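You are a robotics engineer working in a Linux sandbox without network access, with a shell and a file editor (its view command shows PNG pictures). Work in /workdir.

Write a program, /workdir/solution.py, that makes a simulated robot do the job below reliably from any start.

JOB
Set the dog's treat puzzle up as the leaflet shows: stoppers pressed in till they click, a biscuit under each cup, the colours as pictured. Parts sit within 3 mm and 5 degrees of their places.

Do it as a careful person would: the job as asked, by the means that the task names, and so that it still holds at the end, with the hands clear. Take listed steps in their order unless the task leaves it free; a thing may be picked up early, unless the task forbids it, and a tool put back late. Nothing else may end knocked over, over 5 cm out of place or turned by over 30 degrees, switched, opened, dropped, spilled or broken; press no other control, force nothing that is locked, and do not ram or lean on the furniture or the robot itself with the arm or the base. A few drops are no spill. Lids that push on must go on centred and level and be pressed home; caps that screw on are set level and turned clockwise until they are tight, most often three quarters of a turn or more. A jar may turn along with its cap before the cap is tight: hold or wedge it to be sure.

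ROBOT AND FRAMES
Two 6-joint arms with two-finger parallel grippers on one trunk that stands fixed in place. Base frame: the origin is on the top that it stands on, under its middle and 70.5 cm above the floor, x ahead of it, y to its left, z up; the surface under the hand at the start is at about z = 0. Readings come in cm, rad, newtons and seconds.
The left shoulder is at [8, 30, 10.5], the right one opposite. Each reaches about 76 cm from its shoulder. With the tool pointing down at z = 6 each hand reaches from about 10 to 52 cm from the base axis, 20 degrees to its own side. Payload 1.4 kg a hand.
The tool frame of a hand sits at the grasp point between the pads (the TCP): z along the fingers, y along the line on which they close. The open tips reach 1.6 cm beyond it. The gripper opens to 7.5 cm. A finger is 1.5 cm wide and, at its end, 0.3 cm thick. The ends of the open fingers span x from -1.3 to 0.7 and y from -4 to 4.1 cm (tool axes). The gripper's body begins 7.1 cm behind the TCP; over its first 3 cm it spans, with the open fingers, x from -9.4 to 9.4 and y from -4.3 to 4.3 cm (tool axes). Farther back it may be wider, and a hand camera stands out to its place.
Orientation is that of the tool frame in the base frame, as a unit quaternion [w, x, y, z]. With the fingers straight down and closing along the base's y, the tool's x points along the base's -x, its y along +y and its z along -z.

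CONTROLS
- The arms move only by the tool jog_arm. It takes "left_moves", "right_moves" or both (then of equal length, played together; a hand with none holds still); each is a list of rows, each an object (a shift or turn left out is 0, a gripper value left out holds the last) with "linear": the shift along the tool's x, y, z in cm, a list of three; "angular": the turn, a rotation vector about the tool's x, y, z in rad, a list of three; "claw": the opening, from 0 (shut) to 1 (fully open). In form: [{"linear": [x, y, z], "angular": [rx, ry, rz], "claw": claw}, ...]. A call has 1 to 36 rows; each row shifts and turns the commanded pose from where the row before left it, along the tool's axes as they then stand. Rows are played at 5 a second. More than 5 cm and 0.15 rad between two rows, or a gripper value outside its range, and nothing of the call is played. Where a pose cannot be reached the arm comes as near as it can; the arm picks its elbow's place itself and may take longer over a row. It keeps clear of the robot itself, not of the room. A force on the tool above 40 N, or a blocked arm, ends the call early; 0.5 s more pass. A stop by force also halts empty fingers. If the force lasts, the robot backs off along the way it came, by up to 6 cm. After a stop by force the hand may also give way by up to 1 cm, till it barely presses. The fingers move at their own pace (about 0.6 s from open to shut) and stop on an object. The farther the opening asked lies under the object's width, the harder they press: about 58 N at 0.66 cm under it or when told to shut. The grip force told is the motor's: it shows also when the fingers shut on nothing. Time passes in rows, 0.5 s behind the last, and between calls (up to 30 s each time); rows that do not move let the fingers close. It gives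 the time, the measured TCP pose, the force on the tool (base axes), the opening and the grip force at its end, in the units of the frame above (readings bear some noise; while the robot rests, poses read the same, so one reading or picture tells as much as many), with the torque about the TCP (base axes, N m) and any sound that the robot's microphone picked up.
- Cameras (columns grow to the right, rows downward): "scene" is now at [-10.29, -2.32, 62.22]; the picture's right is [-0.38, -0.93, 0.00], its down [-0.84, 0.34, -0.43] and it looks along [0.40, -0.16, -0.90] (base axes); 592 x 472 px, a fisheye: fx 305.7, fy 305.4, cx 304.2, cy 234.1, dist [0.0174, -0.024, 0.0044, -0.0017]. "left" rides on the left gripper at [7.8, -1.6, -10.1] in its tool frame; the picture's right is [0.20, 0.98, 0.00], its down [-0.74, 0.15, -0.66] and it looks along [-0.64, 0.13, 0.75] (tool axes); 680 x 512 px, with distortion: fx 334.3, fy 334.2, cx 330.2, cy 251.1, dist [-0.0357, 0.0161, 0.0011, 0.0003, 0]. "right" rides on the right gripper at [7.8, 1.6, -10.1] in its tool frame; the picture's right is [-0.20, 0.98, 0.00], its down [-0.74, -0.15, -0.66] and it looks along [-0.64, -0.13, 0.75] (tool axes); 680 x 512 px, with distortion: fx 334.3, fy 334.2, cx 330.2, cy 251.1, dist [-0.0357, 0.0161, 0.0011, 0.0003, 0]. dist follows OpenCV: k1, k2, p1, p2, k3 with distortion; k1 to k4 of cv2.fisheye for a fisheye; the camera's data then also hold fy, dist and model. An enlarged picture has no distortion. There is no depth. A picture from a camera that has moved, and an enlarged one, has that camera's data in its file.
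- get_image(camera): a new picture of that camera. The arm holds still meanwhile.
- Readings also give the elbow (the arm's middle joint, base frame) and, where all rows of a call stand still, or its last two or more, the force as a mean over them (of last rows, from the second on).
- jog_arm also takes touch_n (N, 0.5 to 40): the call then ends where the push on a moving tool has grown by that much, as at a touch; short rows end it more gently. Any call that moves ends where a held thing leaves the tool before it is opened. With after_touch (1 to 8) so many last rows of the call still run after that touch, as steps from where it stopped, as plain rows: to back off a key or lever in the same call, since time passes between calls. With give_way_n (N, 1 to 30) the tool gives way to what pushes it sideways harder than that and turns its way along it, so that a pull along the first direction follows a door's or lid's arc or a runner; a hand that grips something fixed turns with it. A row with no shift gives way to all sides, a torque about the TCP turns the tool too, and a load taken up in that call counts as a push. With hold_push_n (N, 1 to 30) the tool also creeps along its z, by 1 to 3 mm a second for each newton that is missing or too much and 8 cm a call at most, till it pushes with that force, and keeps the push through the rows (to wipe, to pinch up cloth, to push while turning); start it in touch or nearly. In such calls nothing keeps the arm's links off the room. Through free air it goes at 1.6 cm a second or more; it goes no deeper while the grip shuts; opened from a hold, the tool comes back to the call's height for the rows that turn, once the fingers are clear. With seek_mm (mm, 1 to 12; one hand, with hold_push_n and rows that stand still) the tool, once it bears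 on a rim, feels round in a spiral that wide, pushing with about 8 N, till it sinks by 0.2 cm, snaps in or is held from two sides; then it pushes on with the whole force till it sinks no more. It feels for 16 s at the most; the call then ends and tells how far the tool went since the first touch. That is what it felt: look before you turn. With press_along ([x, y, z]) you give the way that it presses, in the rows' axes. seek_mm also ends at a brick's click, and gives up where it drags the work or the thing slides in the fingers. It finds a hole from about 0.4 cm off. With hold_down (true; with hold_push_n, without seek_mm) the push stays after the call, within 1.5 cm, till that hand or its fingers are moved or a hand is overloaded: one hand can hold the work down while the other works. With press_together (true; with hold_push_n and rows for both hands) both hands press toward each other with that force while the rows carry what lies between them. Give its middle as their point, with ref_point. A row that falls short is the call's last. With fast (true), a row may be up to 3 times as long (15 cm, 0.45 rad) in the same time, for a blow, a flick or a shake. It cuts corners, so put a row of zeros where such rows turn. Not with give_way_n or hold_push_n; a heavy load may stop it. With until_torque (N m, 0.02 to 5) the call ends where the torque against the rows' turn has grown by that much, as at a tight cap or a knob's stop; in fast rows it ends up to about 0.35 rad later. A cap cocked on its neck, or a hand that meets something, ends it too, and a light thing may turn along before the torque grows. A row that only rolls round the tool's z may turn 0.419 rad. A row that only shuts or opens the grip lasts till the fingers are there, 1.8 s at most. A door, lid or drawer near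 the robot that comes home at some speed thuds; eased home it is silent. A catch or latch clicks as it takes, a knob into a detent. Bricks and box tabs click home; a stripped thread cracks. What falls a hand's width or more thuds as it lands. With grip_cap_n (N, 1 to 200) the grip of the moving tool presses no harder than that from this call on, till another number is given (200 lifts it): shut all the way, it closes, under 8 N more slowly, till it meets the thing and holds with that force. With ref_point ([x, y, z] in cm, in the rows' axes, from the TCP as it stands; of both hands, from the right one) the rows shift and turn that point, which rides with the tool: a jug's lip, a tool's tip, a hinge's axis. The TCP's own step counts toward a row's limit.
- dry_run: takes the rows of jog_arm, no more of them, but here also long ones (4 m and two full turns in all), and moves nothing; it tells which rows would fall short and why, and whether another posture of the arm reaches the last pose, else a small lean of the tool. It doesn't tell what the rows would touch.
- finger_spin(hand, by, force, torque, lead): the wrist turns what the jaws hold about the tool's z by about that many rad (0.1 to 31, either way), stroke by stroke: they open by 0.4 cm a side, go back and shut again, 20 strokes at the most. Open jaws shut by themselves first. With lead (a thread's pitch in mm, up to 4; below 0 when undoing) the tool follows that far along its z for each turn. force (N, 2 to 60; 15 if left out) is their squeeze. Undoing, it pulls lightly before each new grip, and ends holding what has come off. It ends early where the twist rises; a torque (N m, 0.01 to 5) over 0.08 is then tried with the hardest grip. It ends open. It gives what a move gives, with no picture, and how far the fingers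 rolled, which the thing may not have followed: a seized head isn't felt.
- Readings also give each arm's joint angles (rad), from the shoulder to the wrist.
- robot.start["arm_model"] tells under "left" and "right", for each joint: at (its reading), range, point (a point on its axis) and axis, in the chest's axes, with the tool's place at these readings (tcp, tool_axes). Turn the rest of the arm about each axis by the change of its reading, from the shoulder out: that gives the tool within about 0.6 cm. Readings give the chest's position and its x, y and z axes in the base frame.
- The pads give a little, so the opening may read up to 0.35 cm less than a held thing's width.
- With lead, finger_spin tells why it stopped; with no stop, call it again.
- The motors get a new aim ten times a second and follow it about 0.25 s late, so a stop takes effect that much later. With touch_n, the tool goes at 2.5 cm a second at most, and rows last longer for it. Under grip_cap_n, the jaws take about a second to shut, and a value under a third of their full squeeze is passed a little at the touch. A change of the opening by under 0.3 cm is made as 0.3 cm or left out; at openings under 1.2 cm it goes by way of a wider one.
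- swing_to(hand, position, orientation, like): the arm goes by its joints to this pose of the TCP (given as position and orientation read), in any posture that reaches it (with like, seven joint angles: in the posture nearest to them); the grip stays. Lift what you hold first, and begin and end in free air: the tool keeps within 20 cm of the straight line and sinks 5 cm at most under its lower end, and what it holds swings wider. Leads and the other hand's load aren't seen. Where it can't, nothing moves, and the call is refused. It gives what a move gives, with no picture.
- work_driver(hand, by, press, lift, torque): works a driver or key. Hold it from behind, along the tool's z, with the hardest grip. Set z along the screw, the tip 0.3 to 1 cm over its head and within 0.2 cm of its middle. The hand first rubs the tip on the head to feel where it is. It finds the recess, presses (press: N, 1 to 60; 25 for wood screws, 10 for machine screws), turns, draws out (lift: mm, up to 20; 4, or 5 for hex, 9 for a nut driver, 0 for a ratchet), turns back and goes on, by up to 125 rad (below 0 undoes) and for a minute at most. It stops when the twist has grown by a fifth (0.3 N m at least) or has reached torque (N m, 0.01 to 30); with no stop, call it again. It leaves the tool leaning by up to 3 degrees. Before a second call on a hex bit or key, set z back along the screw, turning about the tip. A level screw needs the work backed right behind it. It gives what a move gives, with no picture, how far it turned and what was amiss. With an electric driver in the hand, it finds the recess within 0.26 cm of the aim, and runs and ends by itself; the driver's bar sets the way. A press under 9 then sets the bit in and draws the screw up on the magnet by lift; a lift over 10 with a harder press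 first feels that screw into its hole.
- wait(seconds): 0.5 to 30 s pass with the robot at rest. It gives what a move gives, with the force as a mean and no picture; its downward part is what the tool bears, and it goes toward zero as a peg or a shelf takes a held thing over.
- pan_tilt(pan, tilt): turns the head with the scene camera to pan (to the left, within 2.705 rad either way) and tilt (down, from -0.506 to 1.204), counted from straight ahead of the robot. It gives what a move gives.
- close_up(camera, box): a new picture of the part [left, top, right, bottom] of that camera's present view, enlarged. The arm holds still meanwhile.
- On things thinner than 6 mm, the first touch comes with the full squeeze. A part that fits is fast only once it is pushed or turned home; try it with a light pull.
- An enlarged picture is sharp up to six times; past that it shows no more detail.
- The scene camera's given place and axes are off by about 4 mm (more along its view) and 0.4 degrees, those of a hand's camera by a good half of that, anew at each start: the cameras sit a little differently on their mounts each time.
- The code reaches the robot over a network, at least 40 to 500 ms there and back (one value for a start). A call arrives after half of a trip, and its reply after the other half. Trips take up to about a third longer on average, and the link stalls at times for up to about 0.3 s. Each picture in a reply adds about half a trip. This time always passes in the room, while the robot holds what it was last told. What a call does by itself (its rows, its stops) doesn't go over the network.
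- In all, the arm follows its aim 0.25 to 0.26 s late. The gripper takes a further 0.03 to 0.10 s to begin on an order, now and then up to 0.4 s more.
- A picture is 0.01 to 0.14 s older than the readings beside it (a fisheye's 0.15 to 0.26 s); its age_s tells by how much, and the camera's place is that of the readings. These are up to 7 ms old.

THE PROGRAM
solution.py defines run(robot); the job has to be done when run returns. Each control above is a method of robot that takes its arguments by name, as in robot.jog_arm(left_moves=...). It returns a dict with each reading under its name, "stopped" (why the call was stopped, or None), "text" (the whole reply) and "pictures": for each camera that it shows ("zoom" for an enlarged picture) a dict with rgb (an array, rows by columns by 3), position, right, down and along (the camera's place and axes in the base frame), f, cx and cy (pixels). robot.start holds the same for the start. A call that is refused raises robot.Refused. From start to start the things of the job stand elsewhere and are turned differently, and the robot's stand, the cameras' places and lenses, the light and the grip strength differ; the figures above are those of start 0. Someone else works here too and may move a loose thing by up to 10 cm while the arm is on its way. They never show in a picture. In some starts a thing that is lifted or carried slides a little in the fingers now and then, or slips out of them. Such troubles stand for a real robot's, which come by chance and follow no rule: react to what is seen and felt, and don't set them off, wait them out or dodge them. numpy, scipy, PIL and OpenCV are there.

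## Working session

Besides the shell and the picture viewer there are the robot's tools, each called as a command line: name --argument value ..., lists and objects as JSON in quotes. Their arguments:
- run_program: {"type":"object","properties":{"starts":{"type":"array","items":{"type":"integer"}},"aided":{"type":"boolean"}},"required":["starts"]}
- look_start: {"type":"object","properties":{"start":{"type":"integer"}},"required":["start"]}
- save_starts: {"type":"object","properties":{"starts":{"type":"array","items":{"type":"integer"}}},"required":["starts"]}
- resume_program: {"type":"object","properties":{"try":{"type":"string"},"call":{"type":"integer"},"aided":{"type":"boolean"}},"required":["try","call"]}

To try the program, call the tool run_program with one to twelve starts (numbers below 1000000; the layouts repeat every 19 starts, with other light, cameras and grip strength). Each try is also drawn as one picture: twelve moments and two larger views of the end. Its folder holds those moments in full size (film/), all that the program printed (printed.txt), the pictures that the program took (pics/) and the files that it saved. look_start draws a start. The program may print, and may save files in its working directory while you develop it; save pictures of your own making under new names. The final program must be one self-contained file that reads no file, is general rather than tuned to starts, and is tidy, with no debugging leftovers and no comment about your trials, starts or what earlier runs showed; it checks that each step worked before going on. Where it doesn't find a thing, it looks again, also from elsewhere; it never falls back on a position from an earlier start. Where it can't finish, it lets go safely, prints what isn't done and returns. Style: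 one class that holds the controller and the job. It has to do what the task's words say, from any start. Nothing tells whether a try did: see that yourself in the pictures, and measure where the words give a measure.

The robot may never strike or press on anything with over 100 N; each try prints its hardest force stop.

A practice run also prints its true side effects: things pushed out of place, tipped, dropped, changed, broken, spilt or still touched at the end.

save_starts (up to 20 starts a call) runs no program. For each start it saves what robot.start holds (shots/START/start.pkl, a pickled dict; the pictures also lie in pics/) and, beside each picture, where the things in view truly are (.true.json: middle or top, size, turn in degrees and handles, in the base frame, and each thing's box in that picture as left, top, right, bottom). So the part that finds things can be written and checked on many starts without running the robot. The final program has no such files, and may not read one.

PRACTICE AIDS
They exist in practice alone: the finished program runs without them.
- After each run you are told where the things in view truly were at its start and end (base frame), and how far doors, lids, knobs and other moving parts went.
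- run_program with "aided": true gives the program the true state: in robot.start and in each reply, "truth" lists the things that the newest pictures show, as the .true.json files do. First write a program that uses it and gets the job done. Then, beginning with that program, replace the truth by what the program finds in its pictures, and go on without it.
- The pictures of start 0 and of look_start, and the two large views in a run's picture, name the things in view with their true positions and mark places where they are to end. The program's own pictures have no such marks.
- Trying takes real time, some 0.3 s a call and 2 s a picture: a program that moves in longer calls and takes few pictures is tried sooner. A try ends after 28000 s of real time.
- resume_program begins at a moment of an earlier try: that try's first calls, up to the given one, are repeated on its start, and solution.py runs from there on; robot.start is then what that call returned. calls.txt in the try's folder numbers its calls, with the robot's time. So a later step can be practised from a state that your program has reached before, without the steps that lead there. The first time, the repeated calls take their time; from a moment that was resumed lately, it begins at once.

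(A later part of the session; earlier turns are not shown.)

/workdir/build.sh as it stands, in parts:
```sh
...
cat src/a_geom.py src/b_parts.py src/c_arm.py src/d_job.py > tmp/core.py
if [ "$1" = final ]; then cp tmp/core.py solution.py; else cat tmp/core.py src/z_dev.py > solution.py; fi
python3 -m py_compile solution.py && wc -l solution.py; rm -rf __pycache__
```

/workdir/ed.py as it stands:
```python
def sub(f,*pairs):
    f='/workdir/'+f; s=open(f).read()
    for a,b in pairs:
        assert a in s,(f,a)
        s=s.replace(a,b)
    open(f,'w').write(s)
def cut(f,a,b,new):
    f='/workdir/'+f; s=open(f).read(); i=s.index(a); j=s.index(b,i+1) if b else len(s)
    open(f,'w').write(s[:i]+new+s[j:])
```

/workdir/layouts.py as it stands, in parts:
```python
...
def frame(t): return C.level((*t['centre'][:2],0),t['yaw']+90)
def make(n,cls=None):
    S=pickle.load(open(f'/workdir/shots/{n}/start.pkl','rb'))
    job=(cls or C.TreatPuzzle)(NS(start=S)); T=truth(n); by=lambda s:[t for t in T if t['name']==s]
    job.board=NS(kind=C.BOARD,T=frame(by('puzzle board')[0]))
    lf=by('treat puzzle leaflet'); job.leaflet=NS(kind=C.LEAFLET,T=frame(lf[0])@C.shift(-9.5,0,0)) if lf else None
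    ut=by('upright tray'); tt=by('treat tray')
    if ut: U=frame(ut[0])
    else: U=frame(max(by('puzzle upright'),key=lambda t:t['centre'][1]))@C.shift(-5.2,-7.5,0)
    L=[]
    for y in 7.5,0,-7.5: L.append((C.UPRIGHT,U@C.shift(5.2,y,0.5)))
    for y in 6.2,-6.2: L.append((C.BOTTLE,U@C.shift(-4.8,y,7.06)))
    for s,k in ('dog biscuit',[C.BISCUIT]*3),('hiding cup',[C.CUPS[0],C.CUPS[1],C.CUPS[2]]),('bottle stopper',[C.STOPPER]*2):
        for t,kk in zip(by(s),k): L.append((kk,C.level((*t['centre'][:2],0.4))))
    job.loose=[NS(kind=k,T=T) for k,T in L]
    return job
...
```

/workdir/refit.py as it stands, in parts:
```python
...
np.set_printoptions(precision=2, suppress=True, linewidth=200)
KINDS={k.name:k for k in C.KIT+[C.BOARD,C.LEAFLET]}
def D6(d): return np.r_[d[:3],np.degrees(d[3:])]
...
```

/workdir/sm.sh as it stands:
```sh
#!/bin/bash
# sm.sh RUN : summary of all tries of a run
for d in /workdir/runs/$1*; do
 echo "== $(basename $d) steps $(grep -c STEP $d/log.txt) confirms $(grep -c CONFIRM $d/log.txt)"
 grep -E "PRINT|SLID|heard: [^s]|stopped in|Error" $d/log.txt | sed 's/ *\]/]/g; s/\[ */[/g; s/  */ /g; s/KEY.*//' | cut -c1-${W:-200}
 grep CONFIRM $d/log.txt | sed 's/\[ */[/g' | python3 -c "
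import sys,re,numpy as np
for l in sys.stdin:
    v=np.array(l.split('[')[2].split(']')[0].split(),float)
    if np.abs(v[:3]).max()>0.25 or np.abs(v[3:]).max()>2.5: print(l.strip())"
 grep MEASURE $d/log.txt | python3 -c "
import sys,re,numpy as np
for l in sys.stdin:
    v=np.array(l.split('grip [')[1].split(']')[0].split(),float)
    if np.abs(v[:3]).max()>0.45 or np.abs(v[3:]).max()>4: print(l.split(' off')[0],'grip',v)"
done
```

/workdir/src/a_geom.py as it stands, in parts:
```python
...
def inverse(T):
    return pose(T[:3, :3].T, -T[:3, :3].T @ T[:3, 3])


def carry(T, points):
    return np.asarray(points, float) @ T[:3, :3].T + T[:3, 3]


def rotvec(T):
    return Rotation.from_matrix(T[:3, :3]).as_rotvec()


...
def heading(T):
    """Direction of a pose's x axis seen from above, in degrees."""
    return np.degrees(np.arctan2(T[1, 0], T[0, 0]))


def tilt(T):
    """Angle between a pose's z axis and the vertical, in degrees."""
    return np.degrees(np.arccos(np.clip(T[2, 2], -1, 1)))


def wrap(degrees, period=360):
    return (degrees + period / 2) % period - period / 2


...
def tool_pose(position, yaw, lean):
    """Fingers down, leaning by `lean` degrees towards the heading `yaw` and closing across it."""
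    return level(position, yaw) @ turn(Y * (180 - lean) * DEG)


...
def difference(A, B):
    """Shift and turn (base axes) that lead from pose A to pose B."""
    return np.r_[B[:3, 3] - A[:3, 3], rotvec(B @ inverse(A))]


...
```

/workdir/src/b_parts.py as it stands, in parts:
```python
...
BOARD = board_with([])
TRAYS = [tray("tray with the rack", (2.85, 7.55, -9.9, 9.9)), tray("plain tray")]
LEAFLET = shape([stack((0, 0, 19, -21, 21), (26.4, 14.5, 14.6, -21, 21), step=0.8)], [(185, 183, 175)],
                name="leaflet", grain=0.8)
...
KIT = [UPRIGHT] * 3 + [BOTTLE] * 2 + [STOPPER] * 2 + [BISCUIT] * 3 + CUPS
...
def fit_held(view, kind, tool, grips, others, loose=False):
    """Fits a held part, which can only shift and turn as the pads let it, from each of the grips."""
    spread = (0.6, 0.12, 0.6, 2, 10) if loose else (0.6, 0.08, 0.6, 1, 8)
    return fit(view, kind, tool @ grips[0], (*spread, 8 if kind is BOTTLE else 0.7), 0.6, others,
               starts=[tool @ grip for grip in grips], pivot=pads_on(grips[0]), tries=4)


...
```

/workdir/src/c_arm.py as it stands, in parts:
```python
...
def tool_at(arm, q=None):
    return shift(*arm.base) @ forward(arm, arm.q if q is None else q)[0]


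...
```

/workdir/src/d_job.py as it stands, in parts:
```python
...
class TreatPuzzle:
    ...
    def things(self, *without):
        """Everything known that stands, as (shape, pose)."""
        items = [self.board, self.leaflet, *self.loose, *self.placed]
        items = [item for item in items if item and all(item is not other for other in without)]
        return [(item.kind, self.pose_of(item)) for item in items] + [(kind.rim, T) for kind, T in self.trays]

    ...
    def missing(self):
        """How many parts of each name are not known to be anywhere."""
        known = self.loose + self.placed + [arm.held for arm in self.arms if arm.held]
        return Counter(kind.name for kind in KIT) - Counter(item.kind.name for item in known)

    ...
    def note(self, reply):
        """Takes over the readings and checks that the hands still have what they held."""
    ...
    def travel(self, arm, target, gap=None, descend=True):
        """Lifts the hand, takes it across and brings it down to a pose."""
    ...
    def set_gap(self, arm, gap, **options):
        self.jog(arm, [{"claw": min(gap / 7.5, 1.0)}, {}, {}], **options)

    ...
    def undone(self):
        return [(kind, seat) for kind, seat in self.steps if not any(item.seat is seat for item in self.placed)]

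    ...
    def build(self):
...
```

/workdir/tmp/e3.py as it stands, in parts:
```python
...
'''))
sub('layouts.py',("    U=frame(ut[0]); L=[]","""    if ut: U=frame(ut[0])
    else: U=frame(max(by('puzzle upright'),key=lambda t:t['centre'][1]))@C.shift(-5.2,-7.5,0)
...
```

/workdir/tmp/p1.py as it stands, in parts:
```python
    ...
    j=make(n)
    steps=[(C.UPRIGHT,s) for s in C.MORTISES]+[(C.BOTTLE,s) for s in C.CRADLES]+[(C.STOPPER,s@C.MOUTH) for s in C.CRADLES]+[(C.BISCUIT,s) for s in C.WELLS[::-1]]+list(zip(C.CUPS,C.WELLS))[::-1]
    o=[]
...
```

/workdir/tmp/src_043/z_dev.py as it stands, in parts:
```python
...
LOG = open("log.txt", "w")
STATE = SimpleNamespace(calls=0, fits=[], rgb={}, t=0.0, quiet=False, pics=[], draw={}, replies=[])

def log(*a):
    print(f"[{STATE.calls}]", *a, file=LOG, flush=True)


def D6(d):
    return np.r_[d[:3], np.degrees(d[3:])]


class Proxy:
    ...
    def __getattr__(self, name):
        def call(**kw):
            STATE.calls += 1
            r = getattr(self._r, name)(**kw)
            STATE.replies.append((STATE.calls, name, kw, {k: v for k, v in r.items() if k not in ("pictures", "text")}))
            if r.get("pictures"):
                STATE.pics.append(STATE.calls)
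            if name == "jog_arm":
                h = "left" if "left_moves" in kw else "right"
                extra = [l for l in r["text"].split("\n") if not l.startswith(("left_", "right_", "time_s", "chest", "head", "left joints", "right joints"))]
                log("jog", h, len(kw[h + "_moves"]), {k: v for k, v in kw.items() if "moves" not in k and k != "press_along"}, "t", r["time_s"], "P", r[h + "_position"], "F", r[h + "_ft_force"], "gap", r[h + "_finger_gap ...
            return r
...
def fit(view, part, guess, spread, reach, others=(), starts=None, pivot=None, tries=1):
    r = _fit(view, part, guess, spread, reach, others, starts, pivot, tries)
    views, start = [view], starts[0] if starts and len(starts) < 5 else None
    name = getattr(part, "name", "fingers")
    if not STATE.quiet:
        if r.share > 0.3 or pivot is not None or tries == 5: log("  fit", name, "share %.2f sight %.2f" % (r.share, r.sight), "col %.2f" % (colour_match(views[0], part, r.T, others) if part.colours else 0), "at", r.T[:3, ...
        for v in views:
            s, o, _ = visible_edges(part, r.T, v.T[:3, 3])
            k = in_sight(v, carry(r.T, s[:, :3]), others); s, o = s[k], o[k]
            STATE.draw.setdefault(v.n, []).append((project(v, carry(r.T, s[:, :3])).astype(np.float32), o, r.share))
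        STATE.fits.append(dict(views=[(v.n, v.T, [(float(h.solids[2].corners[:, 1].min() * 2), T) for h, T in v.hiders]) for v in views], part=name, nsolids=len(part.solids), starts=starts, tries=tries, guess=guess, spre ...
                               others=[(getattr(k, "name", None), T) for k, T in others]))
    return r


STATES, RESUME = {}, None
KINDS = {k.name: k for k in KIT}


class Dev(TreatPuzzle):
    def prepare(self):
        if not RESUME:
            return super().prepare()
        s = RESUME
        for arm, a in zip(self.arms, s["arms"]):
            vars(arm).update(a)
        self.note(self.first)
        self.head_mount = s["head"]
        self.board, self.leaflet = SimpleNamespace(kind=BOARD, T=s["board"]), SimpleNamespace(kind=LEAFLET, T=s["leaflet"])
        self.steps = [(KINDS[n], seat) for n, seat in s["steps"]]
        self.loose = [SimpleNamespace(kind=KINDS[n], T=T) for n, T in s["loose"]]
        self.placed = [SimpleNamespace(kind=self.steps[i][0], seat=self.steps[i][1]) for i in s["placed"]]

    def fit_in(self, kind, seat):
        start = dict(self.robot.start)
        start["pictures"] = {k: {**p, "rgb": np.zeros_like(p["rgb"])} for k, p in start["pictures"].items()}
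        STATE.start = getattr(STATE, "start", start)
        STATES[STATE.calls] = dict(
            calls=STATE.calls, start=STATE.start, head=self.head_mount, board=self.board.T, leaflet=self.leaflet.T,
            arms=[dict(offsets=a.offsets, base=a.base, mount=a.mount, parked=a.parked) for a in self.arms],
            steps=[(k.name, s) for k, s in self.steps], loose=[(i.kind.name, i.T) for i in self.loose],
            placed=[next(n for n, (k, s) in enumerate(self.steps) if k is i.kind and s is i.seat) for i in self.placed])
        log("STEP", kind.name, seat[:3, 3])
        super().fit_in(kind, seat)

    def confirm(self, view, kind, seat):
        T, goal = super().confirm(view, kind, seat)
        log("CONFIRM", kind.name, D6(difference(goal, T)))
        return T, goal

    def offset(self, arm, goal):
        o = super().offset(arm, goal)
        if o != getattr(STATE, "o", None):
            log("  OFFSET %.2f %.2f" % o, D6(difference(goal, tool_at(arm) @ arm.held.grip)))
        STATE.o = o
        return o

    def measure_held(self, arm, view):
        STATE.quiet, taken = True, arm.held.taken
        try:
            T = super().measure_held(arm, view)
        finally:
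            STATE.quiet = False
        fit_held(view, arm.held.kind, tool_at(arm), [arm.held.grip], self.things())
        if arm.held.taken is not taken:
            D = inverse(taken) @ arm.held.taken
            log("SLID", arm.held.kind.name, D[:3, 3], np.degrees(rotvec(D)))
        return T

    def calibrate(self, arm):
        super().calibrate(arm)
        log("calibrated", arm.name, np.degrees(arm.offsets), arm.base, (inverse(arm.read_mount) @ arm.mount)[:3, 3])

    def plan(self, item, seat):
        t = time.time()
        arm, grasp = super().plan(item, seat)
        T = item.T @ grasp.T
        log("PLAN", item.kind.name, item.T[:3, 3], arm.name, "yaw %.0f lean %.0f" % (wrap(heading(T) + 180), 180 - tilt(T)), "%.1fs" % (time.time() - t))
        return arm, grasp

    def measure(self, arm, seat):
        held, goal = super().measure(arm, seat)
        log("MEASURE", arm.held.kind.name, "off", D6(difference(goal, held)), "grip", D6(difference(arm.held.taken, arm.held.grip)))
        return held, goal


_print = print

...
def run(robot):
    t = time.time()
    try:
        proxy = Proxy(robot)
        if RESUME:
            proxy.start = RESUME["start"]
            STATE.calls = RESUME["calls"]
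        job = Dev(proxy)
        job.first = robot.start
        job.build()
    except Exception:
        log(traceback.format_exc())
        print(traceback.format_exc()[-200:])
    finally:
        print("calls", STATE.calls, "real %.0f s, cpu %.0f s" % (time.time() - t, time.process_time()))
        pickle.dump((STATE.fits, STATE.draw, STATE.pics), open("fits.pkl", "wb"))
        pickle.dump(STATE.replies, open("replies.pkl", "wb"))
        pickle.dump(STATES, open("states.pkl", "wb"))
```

```bash
cd /workdir && python3 - <<'E'
from ed import *
cut('src/z_dev.py','class Dev(TreatPuzzle):','_print = print','''class Dev(TreatPuzzle):
    def prepare(self):
        if not RESUME:
            return super().prepare()
        s = RESUME
        for arm, a in zip(self.arms, s["arms"]):
            vars(arm).update(a)
        self.note(self.first)
        self.head_mount = s["head"]
        self.board, self.leaflet = SimpleNamespace(kind=BOARD, T=s["board"]), SimpleNamespace(kind=LEAFLET, T=s["leaflet"])
        self.steps = [(KINDS[n], seat) for n, seat in s["steps"]]
        self.loose = [SimpleNamespace(kind=KINDS[n], T=T, fallen=f) for n, T, f in s["loose"]]
        self.placed = [SimpleNamespace(kind=self.steps[i][0], seat=self.steps[i][1], hangs=h) for i, h in s["placed"]]
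        self.trays = [(TRAYS[i], T) for i, T in s["trays"]]
        self.sure, self.tries = s["sure"], s["tries"]
        self.drop = s["drop"] and (self.arms[s["drop"][0]], *s["drop"][1:])

    def save(self, tries):
        start = dict(self.robot.start)
        start["pictures"] = {k: {**p, "rgb": np.zeros_like(p["rgb"])} for k, p in start["pictures"].items()}
        start.pop("truth", None)
        STATE.start = getattr(STATE, "start", start)
        STATES[STATE.calls] = dict(
            calls=STATE.calls, start=STATE.start, head=self.head_mount, board=self.board.T, leaflet=self.leaflet.T,
            arms=[dict(offsets=a.offsets, base=a.base, mount=a.mount, parked=a.parked) for a in self.arms],
            steps=[(k.name, s) for k, s in self.steps], loose=[(i.kind.name, i.T, i.fallen) for i in self.loose],
            trays=[(0 if k is TRAYS[0] else 1, T) for k, T in self.trays], sure=self.sure, tries=tries,
            drop=self.drop and (int(self.drop[0] is self.arms[1]), *self.drop[1:]),
            placed=[(next(n for n, (k, s) in enumerate(self.steps) if k is i.kind and s is i.seat), i.hangs) for i in self.placed])

    def advance(self):
        self.save(0)
        kind, seat = self.undone()[0]
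        if len(self.placed) >= STOP_AT:
            raise KeyError("stop here")
        log("STEP", kind.name, seat[:3, 3], "tries", self.tries)
        super().advance()

    def recover(self):
        if not any(a.held for a in self.arms):
            self.save(self.tries - 1)
        log("RECOVER")
        super().recover()
        self.report()

    def report(self):
        log("KNOWN missing", dict(self.missing()), "trays", [(T[:2, 3], round(heading(T))) for k, T in self.trays])
        for i in self.loose:
            if i.fallen:
                log("KNOWN", i.kind.name, carry(i.T, i.kind.middle), "axis", i.T[:3, 2])

    def survey(self, fallen):
        t = time.time()
        super().survey(fallen)
        log("SURVEY %.0fs" % (time.time() - t), dict(self.missing()), [(T[:2, 3], round(heading(T))) for k, T in self.trays])

    def put(self, arm, seat):
        n = len(self.placed)
        if DROPS.get(n):
            x, y, z, spin = DROPS[n].pop(0)
            tool = tool_at(arm)
            target = tool_pose((tool[0, 3] + x, tool[1, 3] + y, z), wrap(heading(tool) + 180), 180 - tilt(tool) + spin)
            log("DROP at", target[:3, 3])
            self.travel(arm, target)
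            self.set_gap(arm, 7.5)
        super().put(arm, seat)

    def misplaced(self, view, item):
        n = len(STATE.fits)
        r = super().misplaced(view, item)
        snug, free = STATE.results[-2:]
        log("CONFIRM", item.kind.name, D6(difference(STATE.fits[-1]["guess"], free.T)), "MISPLACED" if r else "", "snug %.2f sight %.2f gain %.2f" % (snug.share, snug.sight, free.score - snug.score))
        return r

    def offset(self, arm, goal):
        o = super().offset(arm, goal)
        if o != getattr(STATE, "o", None):
            log("  OFFSET %.2f %.2f" % o, D6(difference(goal, tool_at(arm) @ arm.held.grip)))
        STATE.o = o
        return o

    def measure_held(self, arm, view):
        STATE.quiet, taken = True, arm.held.taken
        try:
            T = super().measure_held(arm, view)
        finally:
            STATE.quiet = False
            fit_held(view, arm.held.kind, tool_at(arm), [arm.held.grip], self.things())
        if arm.held.taken is not taken:
            D = inverse(taken) @ arm.held.taken
            log("SLID", arm.held.kind.name, D[:3, 3], np.degrees(rotvec(D)))
        return T

    def calibrate(self, arm):
        super().calibrate(arm)
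        log("calibrated", arm.name, np.degrees(arm.offsets), arm.base, (inverse(arm.read_mount) @ arm.mount)[:3, 3])

    def plan(self, item, seat):
        t = time.time()
        arm, grasp = super().plan(item, seat)
        T = item.T @ grasp.T
        log("PLAN", "" if grasp.direct else "DETOUR", item.kind.name, item.T[:3, 3], arm.name, "yaw %.0f lean %.0f" % (wrap(heading(T) + 180), 180 - tilt(T)), "%.1fs" % (time.time() - t))
        return arm, grasp

    def set_down(self, arm):
        log("SET DOWN", arm.held.kind.name)
        super().set_down(arm)
        log("SET DOWN at", self.drop[1:])

    def measure(self, arm, seat, reach=0.6):
        held, goal = super().measure(arm, seat, reach)
        log("MEASURE", arm.held.kind.name, "off", D6(difference(goal, held)), "grip", D6(difference(arm.held.taken, arm.held.grip)))
        return held, goal


''')
sub('src/z_dev.py',('STATES, RESUME = {}, None\nKINDS = {k.name: k for k in KIT}\n','STATES, RESUME, DROPS, STOP_AT = {}, None, {}, 99\n'),
('draw={}, replies=[])','draw={}, replies=[], results=[])'),
('    views, start = [view]','    STATE.results = STATE.results[-3:] + [r]\n    views, start = [view]'),
('job.build()','job.run()'),
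('''            if r.get("pictures"):
''','''            if r.get("pictures") and "truth" in r and STATE.truth:
                log("TRUTH", [(t["name"], t["centre"]) for t in r["truth"] if STATE.truth in t["name"]])
            if r.get("pictures"):
'''),('results=[])','results=[], truth=None)'))
sub('layouts.py',("job.loose=[NS(kind=k,T=T) for k,T in L]","job.loose=[NS(kind=k,T=T,fallen=False) for k,T in L]\n    job.trays=[(C.TRAYS[0],U)]+([(C.TRAYS[1],frame(tt[0]))] if tt else [])"))
sub('refit.py',("C.KIT+[C.BOARD,C.LEAFLET]}","C.KIT+[C.BOARD,C.LEAFLET]+C.TRAYS}"))
E
sed -i 's/steps=\[(C.UPRIGHT,s)/steps=[(C.UPRIGHT,s)/; s/C.BISCUIT,s) for s in C.WELLS/C.BISCUIT,s) for s in C.HOLLOWS/' tmp/p1.py
./build.sh && (time python3 tmp/p1.py 0 17 12) 2>&1 | tail -20
```

```text
1794 solution.py
0 upR l22 y-1/8 r1.9/3.0 m0.67/0.49 | upR l22 y-1/8 r1.9/3.0 m0.65/0.59 | upR l22 y-1/8 r3.0/3.0 m0.60/0.64 | boR l22 y-91/98 r2.6/0.9 m0.48/0.38 | boR l22 y-91/98 r2.6/0.9 m0.70/0.33
   stL l22 y-90/-67 r1.6/0.5 m0.80/0.30 | stL l29 y0/-52 r1.4/0.5 m0.55/0.34 | biL l22 y0/-67 r1.7/2.1 m0.49/0.65 | biL l22 y30/-82 r1.6/2.4 m0.46/0.83 | biL l15 y90/-82 r1.5/2.4 m0.58/0.76
   blL l22 y15/-67 r2.9/2.3 m0.86/0.49 | yeL l22 y-15/-67 r3.0/1.8 m0.86/0.71 | reL l22 y0/-67 r3.0/1.8 m0.86/0.79
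17 upR l22 y0/-8 r1.9/3.0 m0.64/0.30 | upR l22 y0/-8 r1.9/3.0 m0.64/0.44 | upR l22 y0/-8 r3.0/3.0 m0.62/0.49 | boR l15 y90/82 r2.8/0.8 m0.36/0.40 | boR l15 y-90/82 r2.9/0.8 m0.55/0.43
   stR l22 y90/82 r1.7/0.4 m0.67/0.36 | stL l22 y15/-83 r1.0/0.5 m0.45/0.29 | biL l15 y45/-83 r1.5/2.2 m0.45/0.68 | biL l15 y-45/-98 r1.9/2.4 m0.47/0.76 | -
   blL l22 y15/-83 r2.6/2.3 m0.80/0.73 | yeL l22 y-15/-83 r3.0/1.8 m0.76/0.79 | reL l22 y0/-83 r3.0/1.8 m0.74/0.76
12 upR l22 y3/-1 r1.9/3.0 m0.66/0.42 | upR l22 y3/-1 r1.9/3.0 m0.63/0.55 | upR l22 y3/-1 r3.0/3.0 m0.58/0.62 | boR l22 y-87/89 r2.6/0.9 m0.52/0.41 | boR l15 y-87/89 r2.9/0.8 m0.65/0.32
   stR l22 y90/74 r1.8/0.5 m0.70/0.31 | stR l22 y0/74 r1.8/0.5 m0.38/0.31 | biL l22 y0/-76 r1.9/2.1 m0.48/0.68 | biL l22 y30/-91 r1.7/2.4 m0.47/0.80 | biL l15 y90/-91 r1.6/2.4 m0.62/0.72
   blL l22 y15/-76 r2.6/2.3 m0.86/0.53 | yeL l22 y-30/-76 r2.9/1.8 m0.86/0.70 | reL l22 y-15/-76 r3.0/1.8 m0.86/0.76

real	0m22.253s
user	0m21.325s
sys	0m0.280s
```

```bash
cd /workdir && (python3 tmp/p1.py 1 2 3 4 5 6 7 8 9 10 11 13 14 15 16 18 > tmp/p1.out 2>&1 &) ; sleep 150; grep -c . tmp/p1.out; grep -c FAIL tmp/p1.out; grep -o 'bo[LR] [^|]*' tmp/p1.out | tr '\n' '|'; grep -o 'r0\.[0-3][^ ]*\|r[0-9.]*/0\.[0-3]' tmp/p1.out | sort | uniq -c
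```

```text
48
0
boR l15 y-89/86 r2.9/0.8 m0.51/0.35 |boR l15 y-89/86 r2.9/0.8 m0.64/0.36|boR l15 y-91/90 r2.9/0.8 m0.57/0.35 |boR l15 y-91/90 r2.9/0.8 m0.65/0.31|boR l15 y-90/91 r2.9/0.8 m0.47/0.31 |boR l15 y-90/91 r2.9/0.8 m0.62/0.32|boR l22 y-93/88 r2.5/0.9 m0.26/0.43 |boR l15 y-93/88 r2.9/0.8 m0.56/0.34|boR l15 y-88/88 r2.9/0.8 m0.51/0.32 |boR l15 y-88/88 r2.9/0.8 m0.64/0.32|boR l15 y-91/92 r2.0/0.8 m0.47/0.33 |boR l15 y-91/92 r2.9/0.8 m0.61/0.33|boR l15 y-91/86 r2.9/0.8 m0.53/0.34 |boR l15 y-91/86 r2.9/0.8 m0.64/0.32|boR l15 y-87/91 r2.9/0.8 m0.49/0.30 |boR l15 y-87/91 r2.9/0.8 m0.64/0.31|boR l15 y-90/91 r2.9/0.8 m0.47/0.31 |boR l15 y-90/91 r2.9/0.8 m0.62/0.32|boR l15 y-90/89 r2.9/0.8 m0.47/0.31 |boR l15 y-90/89 r2.9/0.8 m0.62/0.32|boR l15 y-91/94 r2.9/0.8 m0.46/0.32 |boR l15 y-91/94 r2.9/0.8 m0.62/0.31|boR l22 y-90/99 r2.6/0.9 m0.46/0.38 |boR l22 y-90/99 r2.6/0.9 m0.68/0.33|boR l15 y-88/93 r2.9/0.8 m0.51/0.33 |boR l15 y-88/93 r2.9/0.8 m0.64/0.32|boR l15 y-87/89 r2.9/0.8 m0.49/0.30 |boR l15 y-87/89 r2.9/0.8 m0.64/0.31|boR l15 y-87/93 r2.9/0.8 m0.55/0.32 |boR l15 y-87/93 r2.9/0.8 m0.66/0.29|boR l22 y-91/95 r2.6/0.9 m0.45/0.40 |boR l15 y-91/95 r2.9/0.8 m0.62/0.30|
```

run_program --starts '[12,17]'

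```text
start 12: the program ran to its end; ended at 2099 s after 632 calls; force stops 0; side effects: none; picture: runs/044_start12/film.png
truly, at the start (base frame, cm): puzzle board middle [31.2, -7.9, 1.2], turned -91.0 degrees; puzzle upright middle [35.3, -34.7, 7.6], turned -87.0 degrees; puzzle upright middle [35.7, -42.2, 7.6], turned -87.0 degrees; puzzle upright middle [36.1, -49.7, 7.6], turned -87.0 degrees; treat bottle middle [25.4, -36.5, 4.7], turned -87.0 degrees; treat bottle middle [26.1, -48.9, 4.7], turned -87.0 degrees; dog biscuit middle [24.6, 35.2, 1.3], turned -92.0 degrees; hiding cup middle [35.8, 25.8, 3.3], turned -92.0 degrees; dog biscuit middle [24.4, 29.0, 1.3], turned -92.0 degrees; hiding cup middle [35.5, 17.5, 3.3], turned -92.0 degrees; dog biscuit middle [24.2, 22.8, 1.3], turned -92.0 degrees; hiding cup middle [36.1, 34.1, 3.3], turned -92.0 degrees; bottle stopper middle [22.3, 15.2, 1.4], turned -92.0 degrees; bottle stopper middle [29.4, 12.5, 1.4], turned -92.0 degrees; treat tray middle [29.7, 23.5, 0.6], turned -92.0 degrees; treat puzzle leaflet middle [54.0, 18.0, 13.3], turned -90.0 degrees
truly, at the end (base frame, cm): puzzle board middle [31.2, -7.9, 1.2], turned -91.0 degrees; puzzle upright middle [36.4, 0.3, 8.0], turned -91.0 degrees; puzzle upright middle [36.3, -8.0, 8.0], turned -91.0 degrees; puzzle upright middle [36.1, -16.3, 8.0], turned -90.0 degrees; treat bottle middle [36.2, -12.2, 10.8], turned 89.0 degrees; treat bottle middle [36.4, -3.9, 10.8], turned 89.0 degrees; dog biscuit middle [24.6, 35.2, 1.3], turned -92.0 degrees; hiding cup middle [35.8, 25.8, 3.3], turned -92.0 degrees; dog biscuit middle [14.4, -0.8, 0.9], turned -169.0 degrees; hiding cup middle [35.5, 17.5, 3.3],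 turned -92.0 degrees; dog biscuit middle [26.1, -16.0, 2.4], turned 142.0 degrees; hiding cup middle [36.1, 34.1, 3.3], turned -92.0 degrees; bottle stopper middle [36.2, -12.2, 15.3], turned -63.0 degrees; bottle stopper middle [36.4, -3.9, 15.3], turned -108.0 degrees; coffee mill crank middle [29.0, -78.7, 19.8], turned to 0.0 degrees (shut 0.0, open 360.0); coffee mill drawer middle [26.8, -72.0, 3.2], slid to 0.0 (shut 0.0, open 7.5)
truly, parts that move: coffee mill crank turns from 0 (shut) to 360 (open) degrees: 0 at the start, 0 to 0 on the way, 0 at the end; coffee mill drawer slides from 0 (shut) to 75 (open) mm: 0 at the start, 0 to 0 on the way, 0 at the end
Setback: no upright is to be seen where one was expected
Setback: no upright is to be seen where one was expected
Setback: the fingers missed the upright
Setback: the fingers missed the upright
Setback: no upright is to be seen where one was expected
Setback: no bottle is to be seen where one was expected
Setback: no bottle is to be seen where one was expected
Setback: no bottle is to be seen where one was expected
Setback: the bottle does not go in
Setback: neither arm can take the biscuit
Setback: neither arm can take the biscuit
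Setback: neither arm can take the biscuit
Setback: neither arm can take the biscuit
Setback: neither arm can take the biscuit
Setback: no biscuit is to be seen where one was expected
Setback: no biscuit is to be seen where one was expected
Setback: no biscuit is to be seen where one was expected
Given up: too many setbacks. Not in place: biscuit, biscuit, blue cup, yellow cup, red cup.
calls 632 real 3357 s, cpu 1464 s

start 17: the program ran to its end; ended at 3319 s after 712 calls; force stops 0; side effects: none; picture: runs/044_start17/film.png
truly, at the start (base frame, cm): puzzle board middle [22.7, -3.2, 1.2], turned -98.0 degrees; puzzle upright middle [31.9, -27.7, 7.6], turned -90.0 degrees; puzzle upright middle [31.9, -35.2, 7.6], turned -90.0 degrees; puzzle upright middle [31.9, -42.7, 7.6], turned -90.0 degrees; treat bottle middle [21.9, -29.0, 4.7], turned -90.0 degrees; hiding cup middle [31.0, 30.4, 3.3], turned -93.0 degrees; dog biscuit middle [19.7, 33.8, 1.3], turned -93.0 degrees; hiding cup middle [30.5, 22.1, 3.3], turned -93.0 degrees; dog biscuit middle [19.3, 27.7, 1.3], turned -93.0 degrees; hiding cup middle [31.5, 38.7, 3.3], turned -93.0 degrees; bottle stopper middle [17.2, 20.2, 1.4], turned -93.0 degrees; bottle stopper middle [24.2, 17.2, 1.4], turned -93.0 degrees; treat puzzle leaflet middle [49.0, 23.0, 13.3], turned -90.0 degrees; upright tray middle [26.7, -35.2, 1.0], turned -90.0 degrees; treat tray middle [24.9, 28.2, 0.6], turned -93.0 degrees; coffee pad middle [35.0, -57.5, 1.8], turned 0.0 degrees
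truly, at the end (base frame, cm): puzzle board middle [22.7, -3.2, 1.2], turned -98.0 degrees; puzzle upright middle [26.5, -12.1, 8.0], turned -98.0 degrees; puzzle upright middle [28.8, 4.3, 8.0], turned -98.0 degrees; puzzle upright middle [27.6, -3.9, 8.0], turned -98.0 degrees; treat bottle middle [27.1, -8.1, 10.8], turned -98.0 degrees; treat bottle middle [28.3, 0.1, 10.8], turned 82.0 degrees; hiding cup middle [18.9, 5.7, 4.7], turned -176.0 degrees; hiding cup middle [17.7, -2.4, 4.7], turned -162.0 degrees; hiding cup middle [16.5, -10.7, 4.7], turned 166.0 degrees; bottle stopper middle [27.1, -8.1, 15.3], turned -177.0 degrees; bottle stopper middle [28.3, 0.1, 15.3], turned -71.0 degrees; coffee mill drawer middle [21.8, -67.0, 3.2], slid to 0.0 (shut 0.0, open 7.5); coffee mill middle [24.0, -67.0, 8.3], turned -90.0 degrees; mug middle [19.4, -83.1, 4.6], turned 150.0 degrees; coffee pad middle [35.0, -57.5, 1.8], turned 0.0 degrees; coffee pad middle [35.0, -57.5, 0.6], turned 0.0 degrees
truly, parts that move: coffee mill crank turns from 0 (shut) to 360 (open) degrees: 0 at the start, 0 to 0 on the way, 0 at the end; coffee mill drawer slides from 0 (shut) to 75 (open) mm: 0 at the start, 0 to 0 on the way, 0 at the end
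Setback: no upright is to be seen where one was expected
Setback: no upright is to be seen where one was expected
Setback: no upright is to be seen where one was expected
Setback: neither arm can take the upright
Setback: neither arm can take the upright
Setback: the upright has moved
Setback: the board is not where it was
Setback: no upright is to be seen where one was expected
The puzzle is set up.
calls 712 real 5400 s, cpu 2813 s
```

```bash
cd /workdir && W=150 ./sm.sh 044; for s in 12 17; do echo; grep -E "STEP|RECOVER|SURVEY|KNOWN|PLAN|PRINT" runs/044_start$s/log.txt | sed 's/ *\]/]/g; s/\[ */[/g; s/  */ /g' | cut -c1-140 | head -70; done
```

```text
== 044_start12 steps 26 confirms 88
[38] PRINT Setback: no upright is to be seen where one was expected
[55] PRINT Setback: no upright is to be seen where one was expected
[79] PRINT Setback: the fingers missed the upright
[104] PRINT Setback: the fingers missed the upright
[122] PRINT Setback: no upright is to be seen where one was expected
[180] jog right 5 {'touch_n': 6} t 691.2 P [36.14, -8.2, 12.45] F [-0.8, -0.3, 0.1] gap 1.52 59.3 stopped in row 5 (right hand): the force on the tool
[208] jog right 5 {'touch_n': 6} t 747.9 P [36.09, -16.32, 12.28] F [0.2, -0.5, 0.2] gap 1.52 60.1 stopped in row 4 (right hand): the force on the too
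[243] PRINT Setback: no bottle is to be seen where one was expected
[258] PRINT Setback: no bottle is to be seen where one was expected
[273] PRINT Setback: no bottle is to be seen where one was expected
[306] jog right 8 {'touch_n': 6} t 1103.9 P [36.15, -12.93, 14.34] F [-0.7, -0.7, -0.5] gap 4.12 23.1 stopped in row 6 (right hand): the force on the 
[313] jog right 8 {'touch_n': 6} t 1122.0 P [36.39, -12.67, 14.3] F [0.3, -0.2, 0.6] gap 4.12 22.7 stopped in row 7 (right hand): the force on the too
[322] jog right 8 {'touch_n': 6} t 1141.0 P [36.08, -12.97, 14.32] F [-1.0, -1.0, -0.7] gap 4.12 23.0 stopped in row 6 (right hand): the force on the 
[329] jog right 7 {'touch_n': 6} t 1157.9 P [36.38, -13.03, 14.32] F [-1.1, -0.4, -1.3] gap 4.12 22.6 stopped in row 6 (right hand): the force on the 
[336] jog right 8 {'touch_n': 6} t 1171.0 P [36.31, -12.85, 14.29] F [-0.9, -0.4, -0.2] gap 4.12 22.3 stopped in row 6 (right hand): the force on the 
[337] PRINT Setback: the bottle does not go in
[479] PRINT Setback: neither arm can take the biscuit
[493] PRINT Setback: neither arm can take the biscuit
[503] PRINT Setback: neither arm can take the biscuit
[513] PRINT Setback: neither arm can take the biscuit
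[523] PRINT Setback: neither arm can take the biscuit
[584] PRINT Setback: no biscuit is to be seen where one was expected
[606] PRINT Setback: no biscuit is to be seen where one was expected
[628] PRINT Setback: no biscuit is to be seen where one was expected
[632] PRINT Given up: too many setbacks. Not in place: biscuit, biscuit, blue cup, yellow cup, red cup.
[632] PRINT calls 632 real 3357 s, cpu 1464 s
[158] CONFIRM upright [0.48 -0.05 -0.12 -0.16 -1.21  0.71]  snug 0.46 sight 0.62 gain 0.02
[187] CONFIRM upright [0.68 -0.14 -0.28 -0.25 -1.11  0.83]  snug 0.46 sight 0.60 gain 0.04
[216] CONFIRM upright [0.67 -0.13 -0.3  -0.37 -1.09  1.15]  snug 0.43 sight 0.60 gain 0.05
[250] CONFIRM upright [0.58 -0.23 -0.4  -0.36 -0.75  0.56]  snug 0.49 sight 0.69 gain 0.01
[250] CONFIRM upright [-0.59 -0.01  0.49 -0.05  0.5  -0.05]  snug 0.57 sight 0.68 gain -0.06
[265] CONFIRM upright [0.42 -0.17 -0.27 -0.29 -0.6   0.39]  snug 0.49 sight 0.69 gain 0.01
[280] CONFIRM upright [0.52 -0.21 -0.36 -0.33 -0.67  0.46]  snug 0.49 sight 0.69 gain 0.01
[350] CONFIRM upright [0.53 -0.21 -0.36 -0.33 -0.71  0.48]  snug 0.48 sight 0.69 gain 0.01
[350] CONFIRM upright [0.26 -0.07 -0.16 -0.17 -0.42  0.23]  snug 0.53 sight 0.67 gain 0.01
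[487] CONFIRM upright [0.46 -0.19 -0.26 -0.45 -0.78  0.54]  snug 0.47 sight 0.66 gain 0.03
[487] CONFIRM upright [-0.1  -0.   -0.45 -0.08 -0.72  0.04]  snug 0.52 sight 0.67 gain 0.02
[487] CONFIRM upright [-0.64 -0.02  0.52 -0.04  0.56  0.05]  snug 0.56 sight 0.68 gain -0.04
[497] CONFIRM upright [0.46 -0.19 -0.26 -0.46 -0.79  0.52]  snug 0.47 sight 0.66 gain 0.03
[497] CONFIRM upright [-0.08 -0.   -0.47 -0.08 -0.74 -0.16]  snug 0.52 sight 0.67 gain 0.02
[507] CONFIRM upright [0.46 -0.2  -0.29 -0.45 -0.71  0.55]  snug 0.47 sight 0.67 gain 0.03
[517] CONFIRM upright [0.47 -0.2  -0.28 -0.44 -0.75  0.54]  snug 0.47 sight 0.67 gain 0.03
[517] CONFIRM upright [0.28 -0.08 -0.15 -0.17 -0.51  0.22]  snug 0.52 sight 0.67 gain 0.01
[527] CONFIRM upright [0.41 -0.17 -0.25 -0.38 -0.63  0.5 ]  snug 0.47 sight 0.67 gain 0.03
[527] CONFIRM upright [-0.13 -0.   -0.44 -0.08 -0.69 -0.01]  snug 0.52 sight 0.67 gain 0.02
[558] CONFIRM upright [0.42 -0.18 -0.26 -0.41 -0.65  0.51]  snug 0.47 sight 0.67 gain 0.03
[592] CONFIRM upright [0.44 -0.19 -0.27 -0.44 -0.68  0.56]  snug 0.47 sight 0.67 gain 0.03
[614] CONFIRM upright [0.41 -0.18 -0.24 -0.43 -0.67  0.49]  snug 0.47 sight 0.67 gain 0.03
[614] CONFIRM upright [-0.7  -0.01  0.58  0.01  0.57  0.15]  snug 0.54 sight 0.69 gain -0.03
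== 044_start17 steps 21 confirms 28
[62] PRINT Setback: no upright is to be seen where one was expected
[104] PRINT Setback: no upright is to be seen where one was expected
[145] PRINT Setback: no upright is to be seen where one was expected
[189] PRINT Setback: neither arm can take the upright
[203] PRINT Setback: neither arm can take the upright
[244] PRINT Setback: the upright has moved
[295] PRINT Setback: the board is not where it was
[299] jog right 4 {'touch_n': 6} t 2201.0 P [29.29, -33.72, 13.0] F [0.1, -0.6, 0.2] gap 1.51 60.1 stopped in row 3 (right hand): the force on the too
[390] PRINT Setback: no upright is to be seen where one was expected
[673] jog left 2 {'touch_n': 6} t 3252.7 P [17.47, -2.95, 8.52] F [0.5, -0.3, 0.0] gap 2.33 15.3 stopped in row 2 (left hand): the force on the tool c
[712] PRINT The puzzle is set up.
[712] PRINT calls 712 real 5400 s, cpu 2813 s
[365] CONFIRM upright [-0.79  0.13  0.39  0.03  1.67 -1.19]  snug 0.42 sight 0.78 gain 0.05
[390] CONFIRM upright [0.43 -0.14 -0.18 -0.36 -0.99  0.86]  snug 0.42 sight 0.62 gain 0.01
[712] CONFIRM red cup [-0.31 -0.06  0.09 -0.48  1.78  0.  ]  snug 0.51 sight 0.70 gain 0.01

[14] SURVEY 55s {'bottle': 1} [(array([29.29, 23.33]), 178)]
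[36] STEP upright [5. 8.3 0.9] tries 1
[36] PLAN upright [35.32 -34.75 0.31] right yaw 3 lean 22 0.1s
[38] PRINT Setback: no upright is to be seen where one was expected
[38] RECOVER
[51] SURVEY 149s {'bottle': 1} [(array([29.28, 23.33]), 178)]
[53] KNOWN missing {} trays [(array([29.28, 23.33]), 178)]
[53] KNOWN upright [35.34 -34.76 7.41] axis [-0. 0. 1.]
[53] KNOWN bottle [25.37 -49. 4.7] axis [0.01 0.03 1.]
[53] STEP upright [5. 8.3 0.9] tries 2
[53] PLAN upright [35.36 -34.77 0.31] right yaw 3 lean 22 0.0s
[55] PRINT Setback: no upright is to be seen where one was expected
[55] RECOVER
[68] SURVEY 152s {'bottle': 1} [(array([29.28, 23.33]), 178)]
[70] KNOWN missing {} trays [(array([29.28, 23.33]), 178)]
[70] KNOWN upright [23.48 3.71 9.42] axis [0.01 -0.02 1.]
[70] KNOWN bottle [25.37 -48.99 4.72] axis [0.01 0.03 1.]
[70] STEP upright [5. 8.3 0.9] tries 3
[70] PLAN upright [23.38 3.88 2.33] right yaw -2 lean 14 0.1s
[79] PRINT Setback: the fingers missed the upright
[79] RECOVER
[93] SURVEY 83s {'bottle': 1} [(array([29.29, 23.33]), 178)]
[95] KNOWN missing {} trays [(array([29.29, 23.33]), 178)]
[95] KNOWN upright [22.17 3.73 9.88] axis [-0.03 -0.02 1.]
[95] KNOWN bottle [25.37 -48.98 4.7] axis [0.01 0.03 1.]
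[95] STEP upright [5. 8.3 0.9] tries 4
[95] PLAN upright [22.35 3.89 2.78] right yaw -2 lean 17 0.1s
[104] PRINT Setback: the fingers missed the upright
[104] RECOVER
[118] SURVEY 88s {'bottle': 1} [(array([29.28, 23.33]), 178)]
[120] KNOWN missing {} trays [(array([29.28, 23.33]), 178)]
[120] KNOWN upright [22.15 3.71 10.79] axis [-0.12 -0.02 0.99]
[120] KNOWN bottle [25.36 -49. 4.68] axis [0.01 0.03 1.]
[120] STEP upright [5. 8.3 0.9] tries 5
[120] PLAN upright [22.99 3.85 3.74] right yaw 91 lean 24 0.1s
[122] PRINT Setback: no upright is to be seen where one was expected
[122] RECOVER
[135] SURVEY 120s {'bottle': 1} [(array([29.28, 23.33]), 178)]
[137] KNOWN missing {} trays [(array([29.28, 23.33]), 178)]
[137] KNOWN upright [35.31 -34.75 7.44] axis [-0. 0. 1.]
[137] KNOWN bottle [25.36 -48.97 4.72] axis [0. 0.03 1.]
[137] STEP upright [5. 8.3 0.9] tries 6
[137] PLAN upright [35.33 -34.77 0.34] right yaw 3 lean 22 0.0s
[158] STEP upright [5. 0. 0.9] tries 1
[158] PLAN upright [35.64 -42.2 0.43] right yaw 3 lean 22 0.0s
[187] STEP upright [5. -8.3 0.9] tries 1
[187] PLAN upright [36.02 -49.74 0.39] right yaw 3 lean 22 0.0s
[216] STEP bottle [5. 4.15 13.15] tries 1
[216] PLAN bottle [25.37 -48.91 7.13] right yaw -87 lean 24 0.2s
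[240] STEP bottle [5. -4.15 13.15] tries 1
[240] PLAN bottle [25.01 -36.25 7.34] right yaw -88 lean 16 0.2s
[243] PRINT Setback: no bottle is to be seen where one was expected
[243] RECOVER
[256] SURVEY 80s {} [(array([29.28, 23.34]), 178)]
[256] KNOWN missing {} trays [(array([29.28, 23.34]), 178)]
[256] KNOWN bottle [25.07 -36.3 4.89] axis [-0.01 0.01 1.]
[256] STEP bottle [5. -4.15 13.15] tries 2
[256] PLAN bottle [25.04 -36.27 7.3] right yaw -88 lean 16 0.2s
[258] PRINT Setback: no bottle is to be seen where one was expected
[258] RECOVER
[271] SURVEY 71s {} [(array([29.29, 23.36]), 178)]
[271] KNOWN missing {} trays [(array([29.29, 23.36]), 178)]
[271] KNOWN bottle [25.08 -36.29 4.89] axis [-0.01 0.01 1.]
[271] STEP bottle [5. -4.15 13.15] tries 3
[271] PLAN bottle [25.05 -36.26 7.3] right yaw -88 lean 16 0.2s
[273] PRINT Setback: no bottle is to be seen where one was expected
[273] RECOVER
[286] SURVEY 72s {} [(array([29.28, 23.34]), 178)]
[286] KNOWN missing {} trays [(array([29.28, 23.34]), 178)]
[286] KNOWN bottle [25.03 -36.26 4.96] axis [-0.01 0.01 1.]

[14] SURVEY 57s {'bottle': 1} []
[58] STEP upright [5. 8.3 0.9] tries 1
[58] PLAN upright [31.9 -28.03 0.31] right yaw 0 lean 22 0.1s
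[62] PRINT Setback: no upright is to be seen where one was expected
[62] RECOVER
[75] SURVEY 165s {'bottle': 1} [(array([24.31, 27.67]), -3)]
[99] KNOWN missing {'bottle': 1} trays [(array([24.31, 27.67]), -3)]
[99] KNOWN upright [32.36 -28.13 6.9] axis [-0.02 0.01 1.]
[99] STEP upright [5. 8.3 0.9] tries 2
[99] PLAN upright [32.51 -28.22 -0.2] right yaw 1 lean 23 0.1s
[104] PRINT Setback: no upright is to be seen where one was expected
[104] RECOVER
[117] SURVEY 133s {'bottle': 1} [(array([26.12, -35.16]), -180)]
[141] KNOWN missing {'bottle': 1} trays [(array([26.12, -35.16]), -180)]
[141] KNOWN upright [31.94 -28.04 7.36] axis [0. 0. 1.]
[141] STEP upright [5. 8.3 0.9] tries 3
[141] PLAN upright [31.93 -28.05 0.26] right yaw 0 lean 22 0.0s
[145] PRINT Setback: no upright is to be seen where one was expected
[145] RECOVER
[158] SURVEY 149s {'upright': 1, 'bottle': 1} []
[182] KNOWN missing {'bottle': 1} trays []
[182] KNOWN upright [30.34 -3.19 4.39] axis [0.13 0.99 0.01]
[182] STEP upright [5. 8.3 0.9] tries 4
[182] PLAN DETOUR upright [29.39 -10.23 4.32] right yaw 86 lean 20 6.9s
[187] PLAN DETOUR upright [28.34 -9.9 6.49] right yaw 74 lean 29 6.5s
[189] PRINT Setback: neither arm can take the upright
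[189] RECOVER
[203] SURVEY 96s {} [(array([26.12, -35.17]), -180)]
[203] KNOWN missing {} trays [(array([26.12, -35.17]), -180)]
[203] KNOWN upright [28.58 -2.51 5.79] axis [0.34 0.89 -0.31]
[203] KNOWN bottle [21.58 -41.36 4.77] axis [-0.01 0.01 1.]
[203] STEP upright [5. 8.3 0.9] tries 5
[203] PRINT Setback: neither arm can take the upright
[203] RECOVER
[213] SURVEY 98s {'upright': 1} [(array([25. , 27.89]), -2)]
[237] KNOWN missing {'upright': 1} trays [(array([25. , 27.89]), -2)]
[237] KNOWN bottle [21.59 -41.41 4.72] axis [-0.01 0.01 1.]
[237] STEP upright [5. 8.3 0.9] tries 6
[237] PLAN upright [31.71 -35.28 0.37] right yaw -0 lean 15 0.1s
[244] PRINT Setback: the upright has moved
[244] RECOVER
[257] SURVEY 152s {'upright': 1, 'bottle': 1} [(array([24.68, 27.75]), -3), (array([26.11, -35.16]), -180)]
[281] KNOWN missing {'upright': 1, 'bottle': 1} trays [(array([24.68, 27.75]), -3), (array([26.11, -35.16]), -180)]
[281] STEP upright [5. 8.3 0.9] tries 7
[281] PLAN upright [31.76 -35.29 0.34] right yaw -0 lean 22 0.0s
[295] PRINT Setback: the board is not where it was
[295] RECOVER
[313] SURVEY 160s {'upright': 1, 'bottle': 1} [(array([24.68, 27.75]), -3), (array([26.11, -35.16]), -180)]
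[339] KNOWN missing {'upright': 1} trays [(array([24.68, 27.75]), -3), (array([26.11, -35.16]), -180)]
[339] KNOWN upright [29.47 -33.53 8.85] axis [0. -0. 1.]
[339] KNOWN bottle [21.21 -42.01 4.69] axis [0. 0.02 1.]
[339] STEP upright [5. 8.3 0.9] tries 8
[339] PLAN upright [29.45 -33.52 1.75] right yaw -10 lean 15 0.0s
[365] STEP upright [5. 0. 0.9] tries 1
[365] PLAN upright [32.33 -43.31 -0.08] right yaw 1 lean 16 0.1s
[390] STEP upright [5. -8.3 0.9] tries 1
[390] PRINT Setback: no upright is to be seen where one was expected
[390] RECOVER
[404] SURVEY 82s {} [(array([24.68, 27.75]), -3), (array([26.11, -35.16]), -180)]
[404] KNOWN missing {} trays [(array([24.68, 27.75]), -3), (array([26.11, -35.16]), -180)]
[404] KNOWN bottle [21.55 -41.32 4.85] axis [-0.01 0.01 1.]
[404] KNOWN upright [31.96 -28.06 7.34] axis [0. -0. 1.]
[404] STEP upright [5. -8.3 0.9] tries 2
[404] PLAN upright [31.94 -28.06 0.24] right yaw 0 lean 15 0.0s
[426] STEP bottle [5. 4.15 13.15] tries 1
[426] PLAN bottle [21.52 -41.3 7.26] right yaw -90 lean 16 0.2s
[449] STEP bottle [5. -4.15 13.15] tries 1
[449] PLAN bottle [21.42 -28.84 7.38] right yaw 90 lean 14 0.2s
[469] STEP stopper [5. 4.15 14.34] tries 1
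[469] PLAN stopper [24.27 16.95 0.3] right yaw 60 lean 15 1.4s
```

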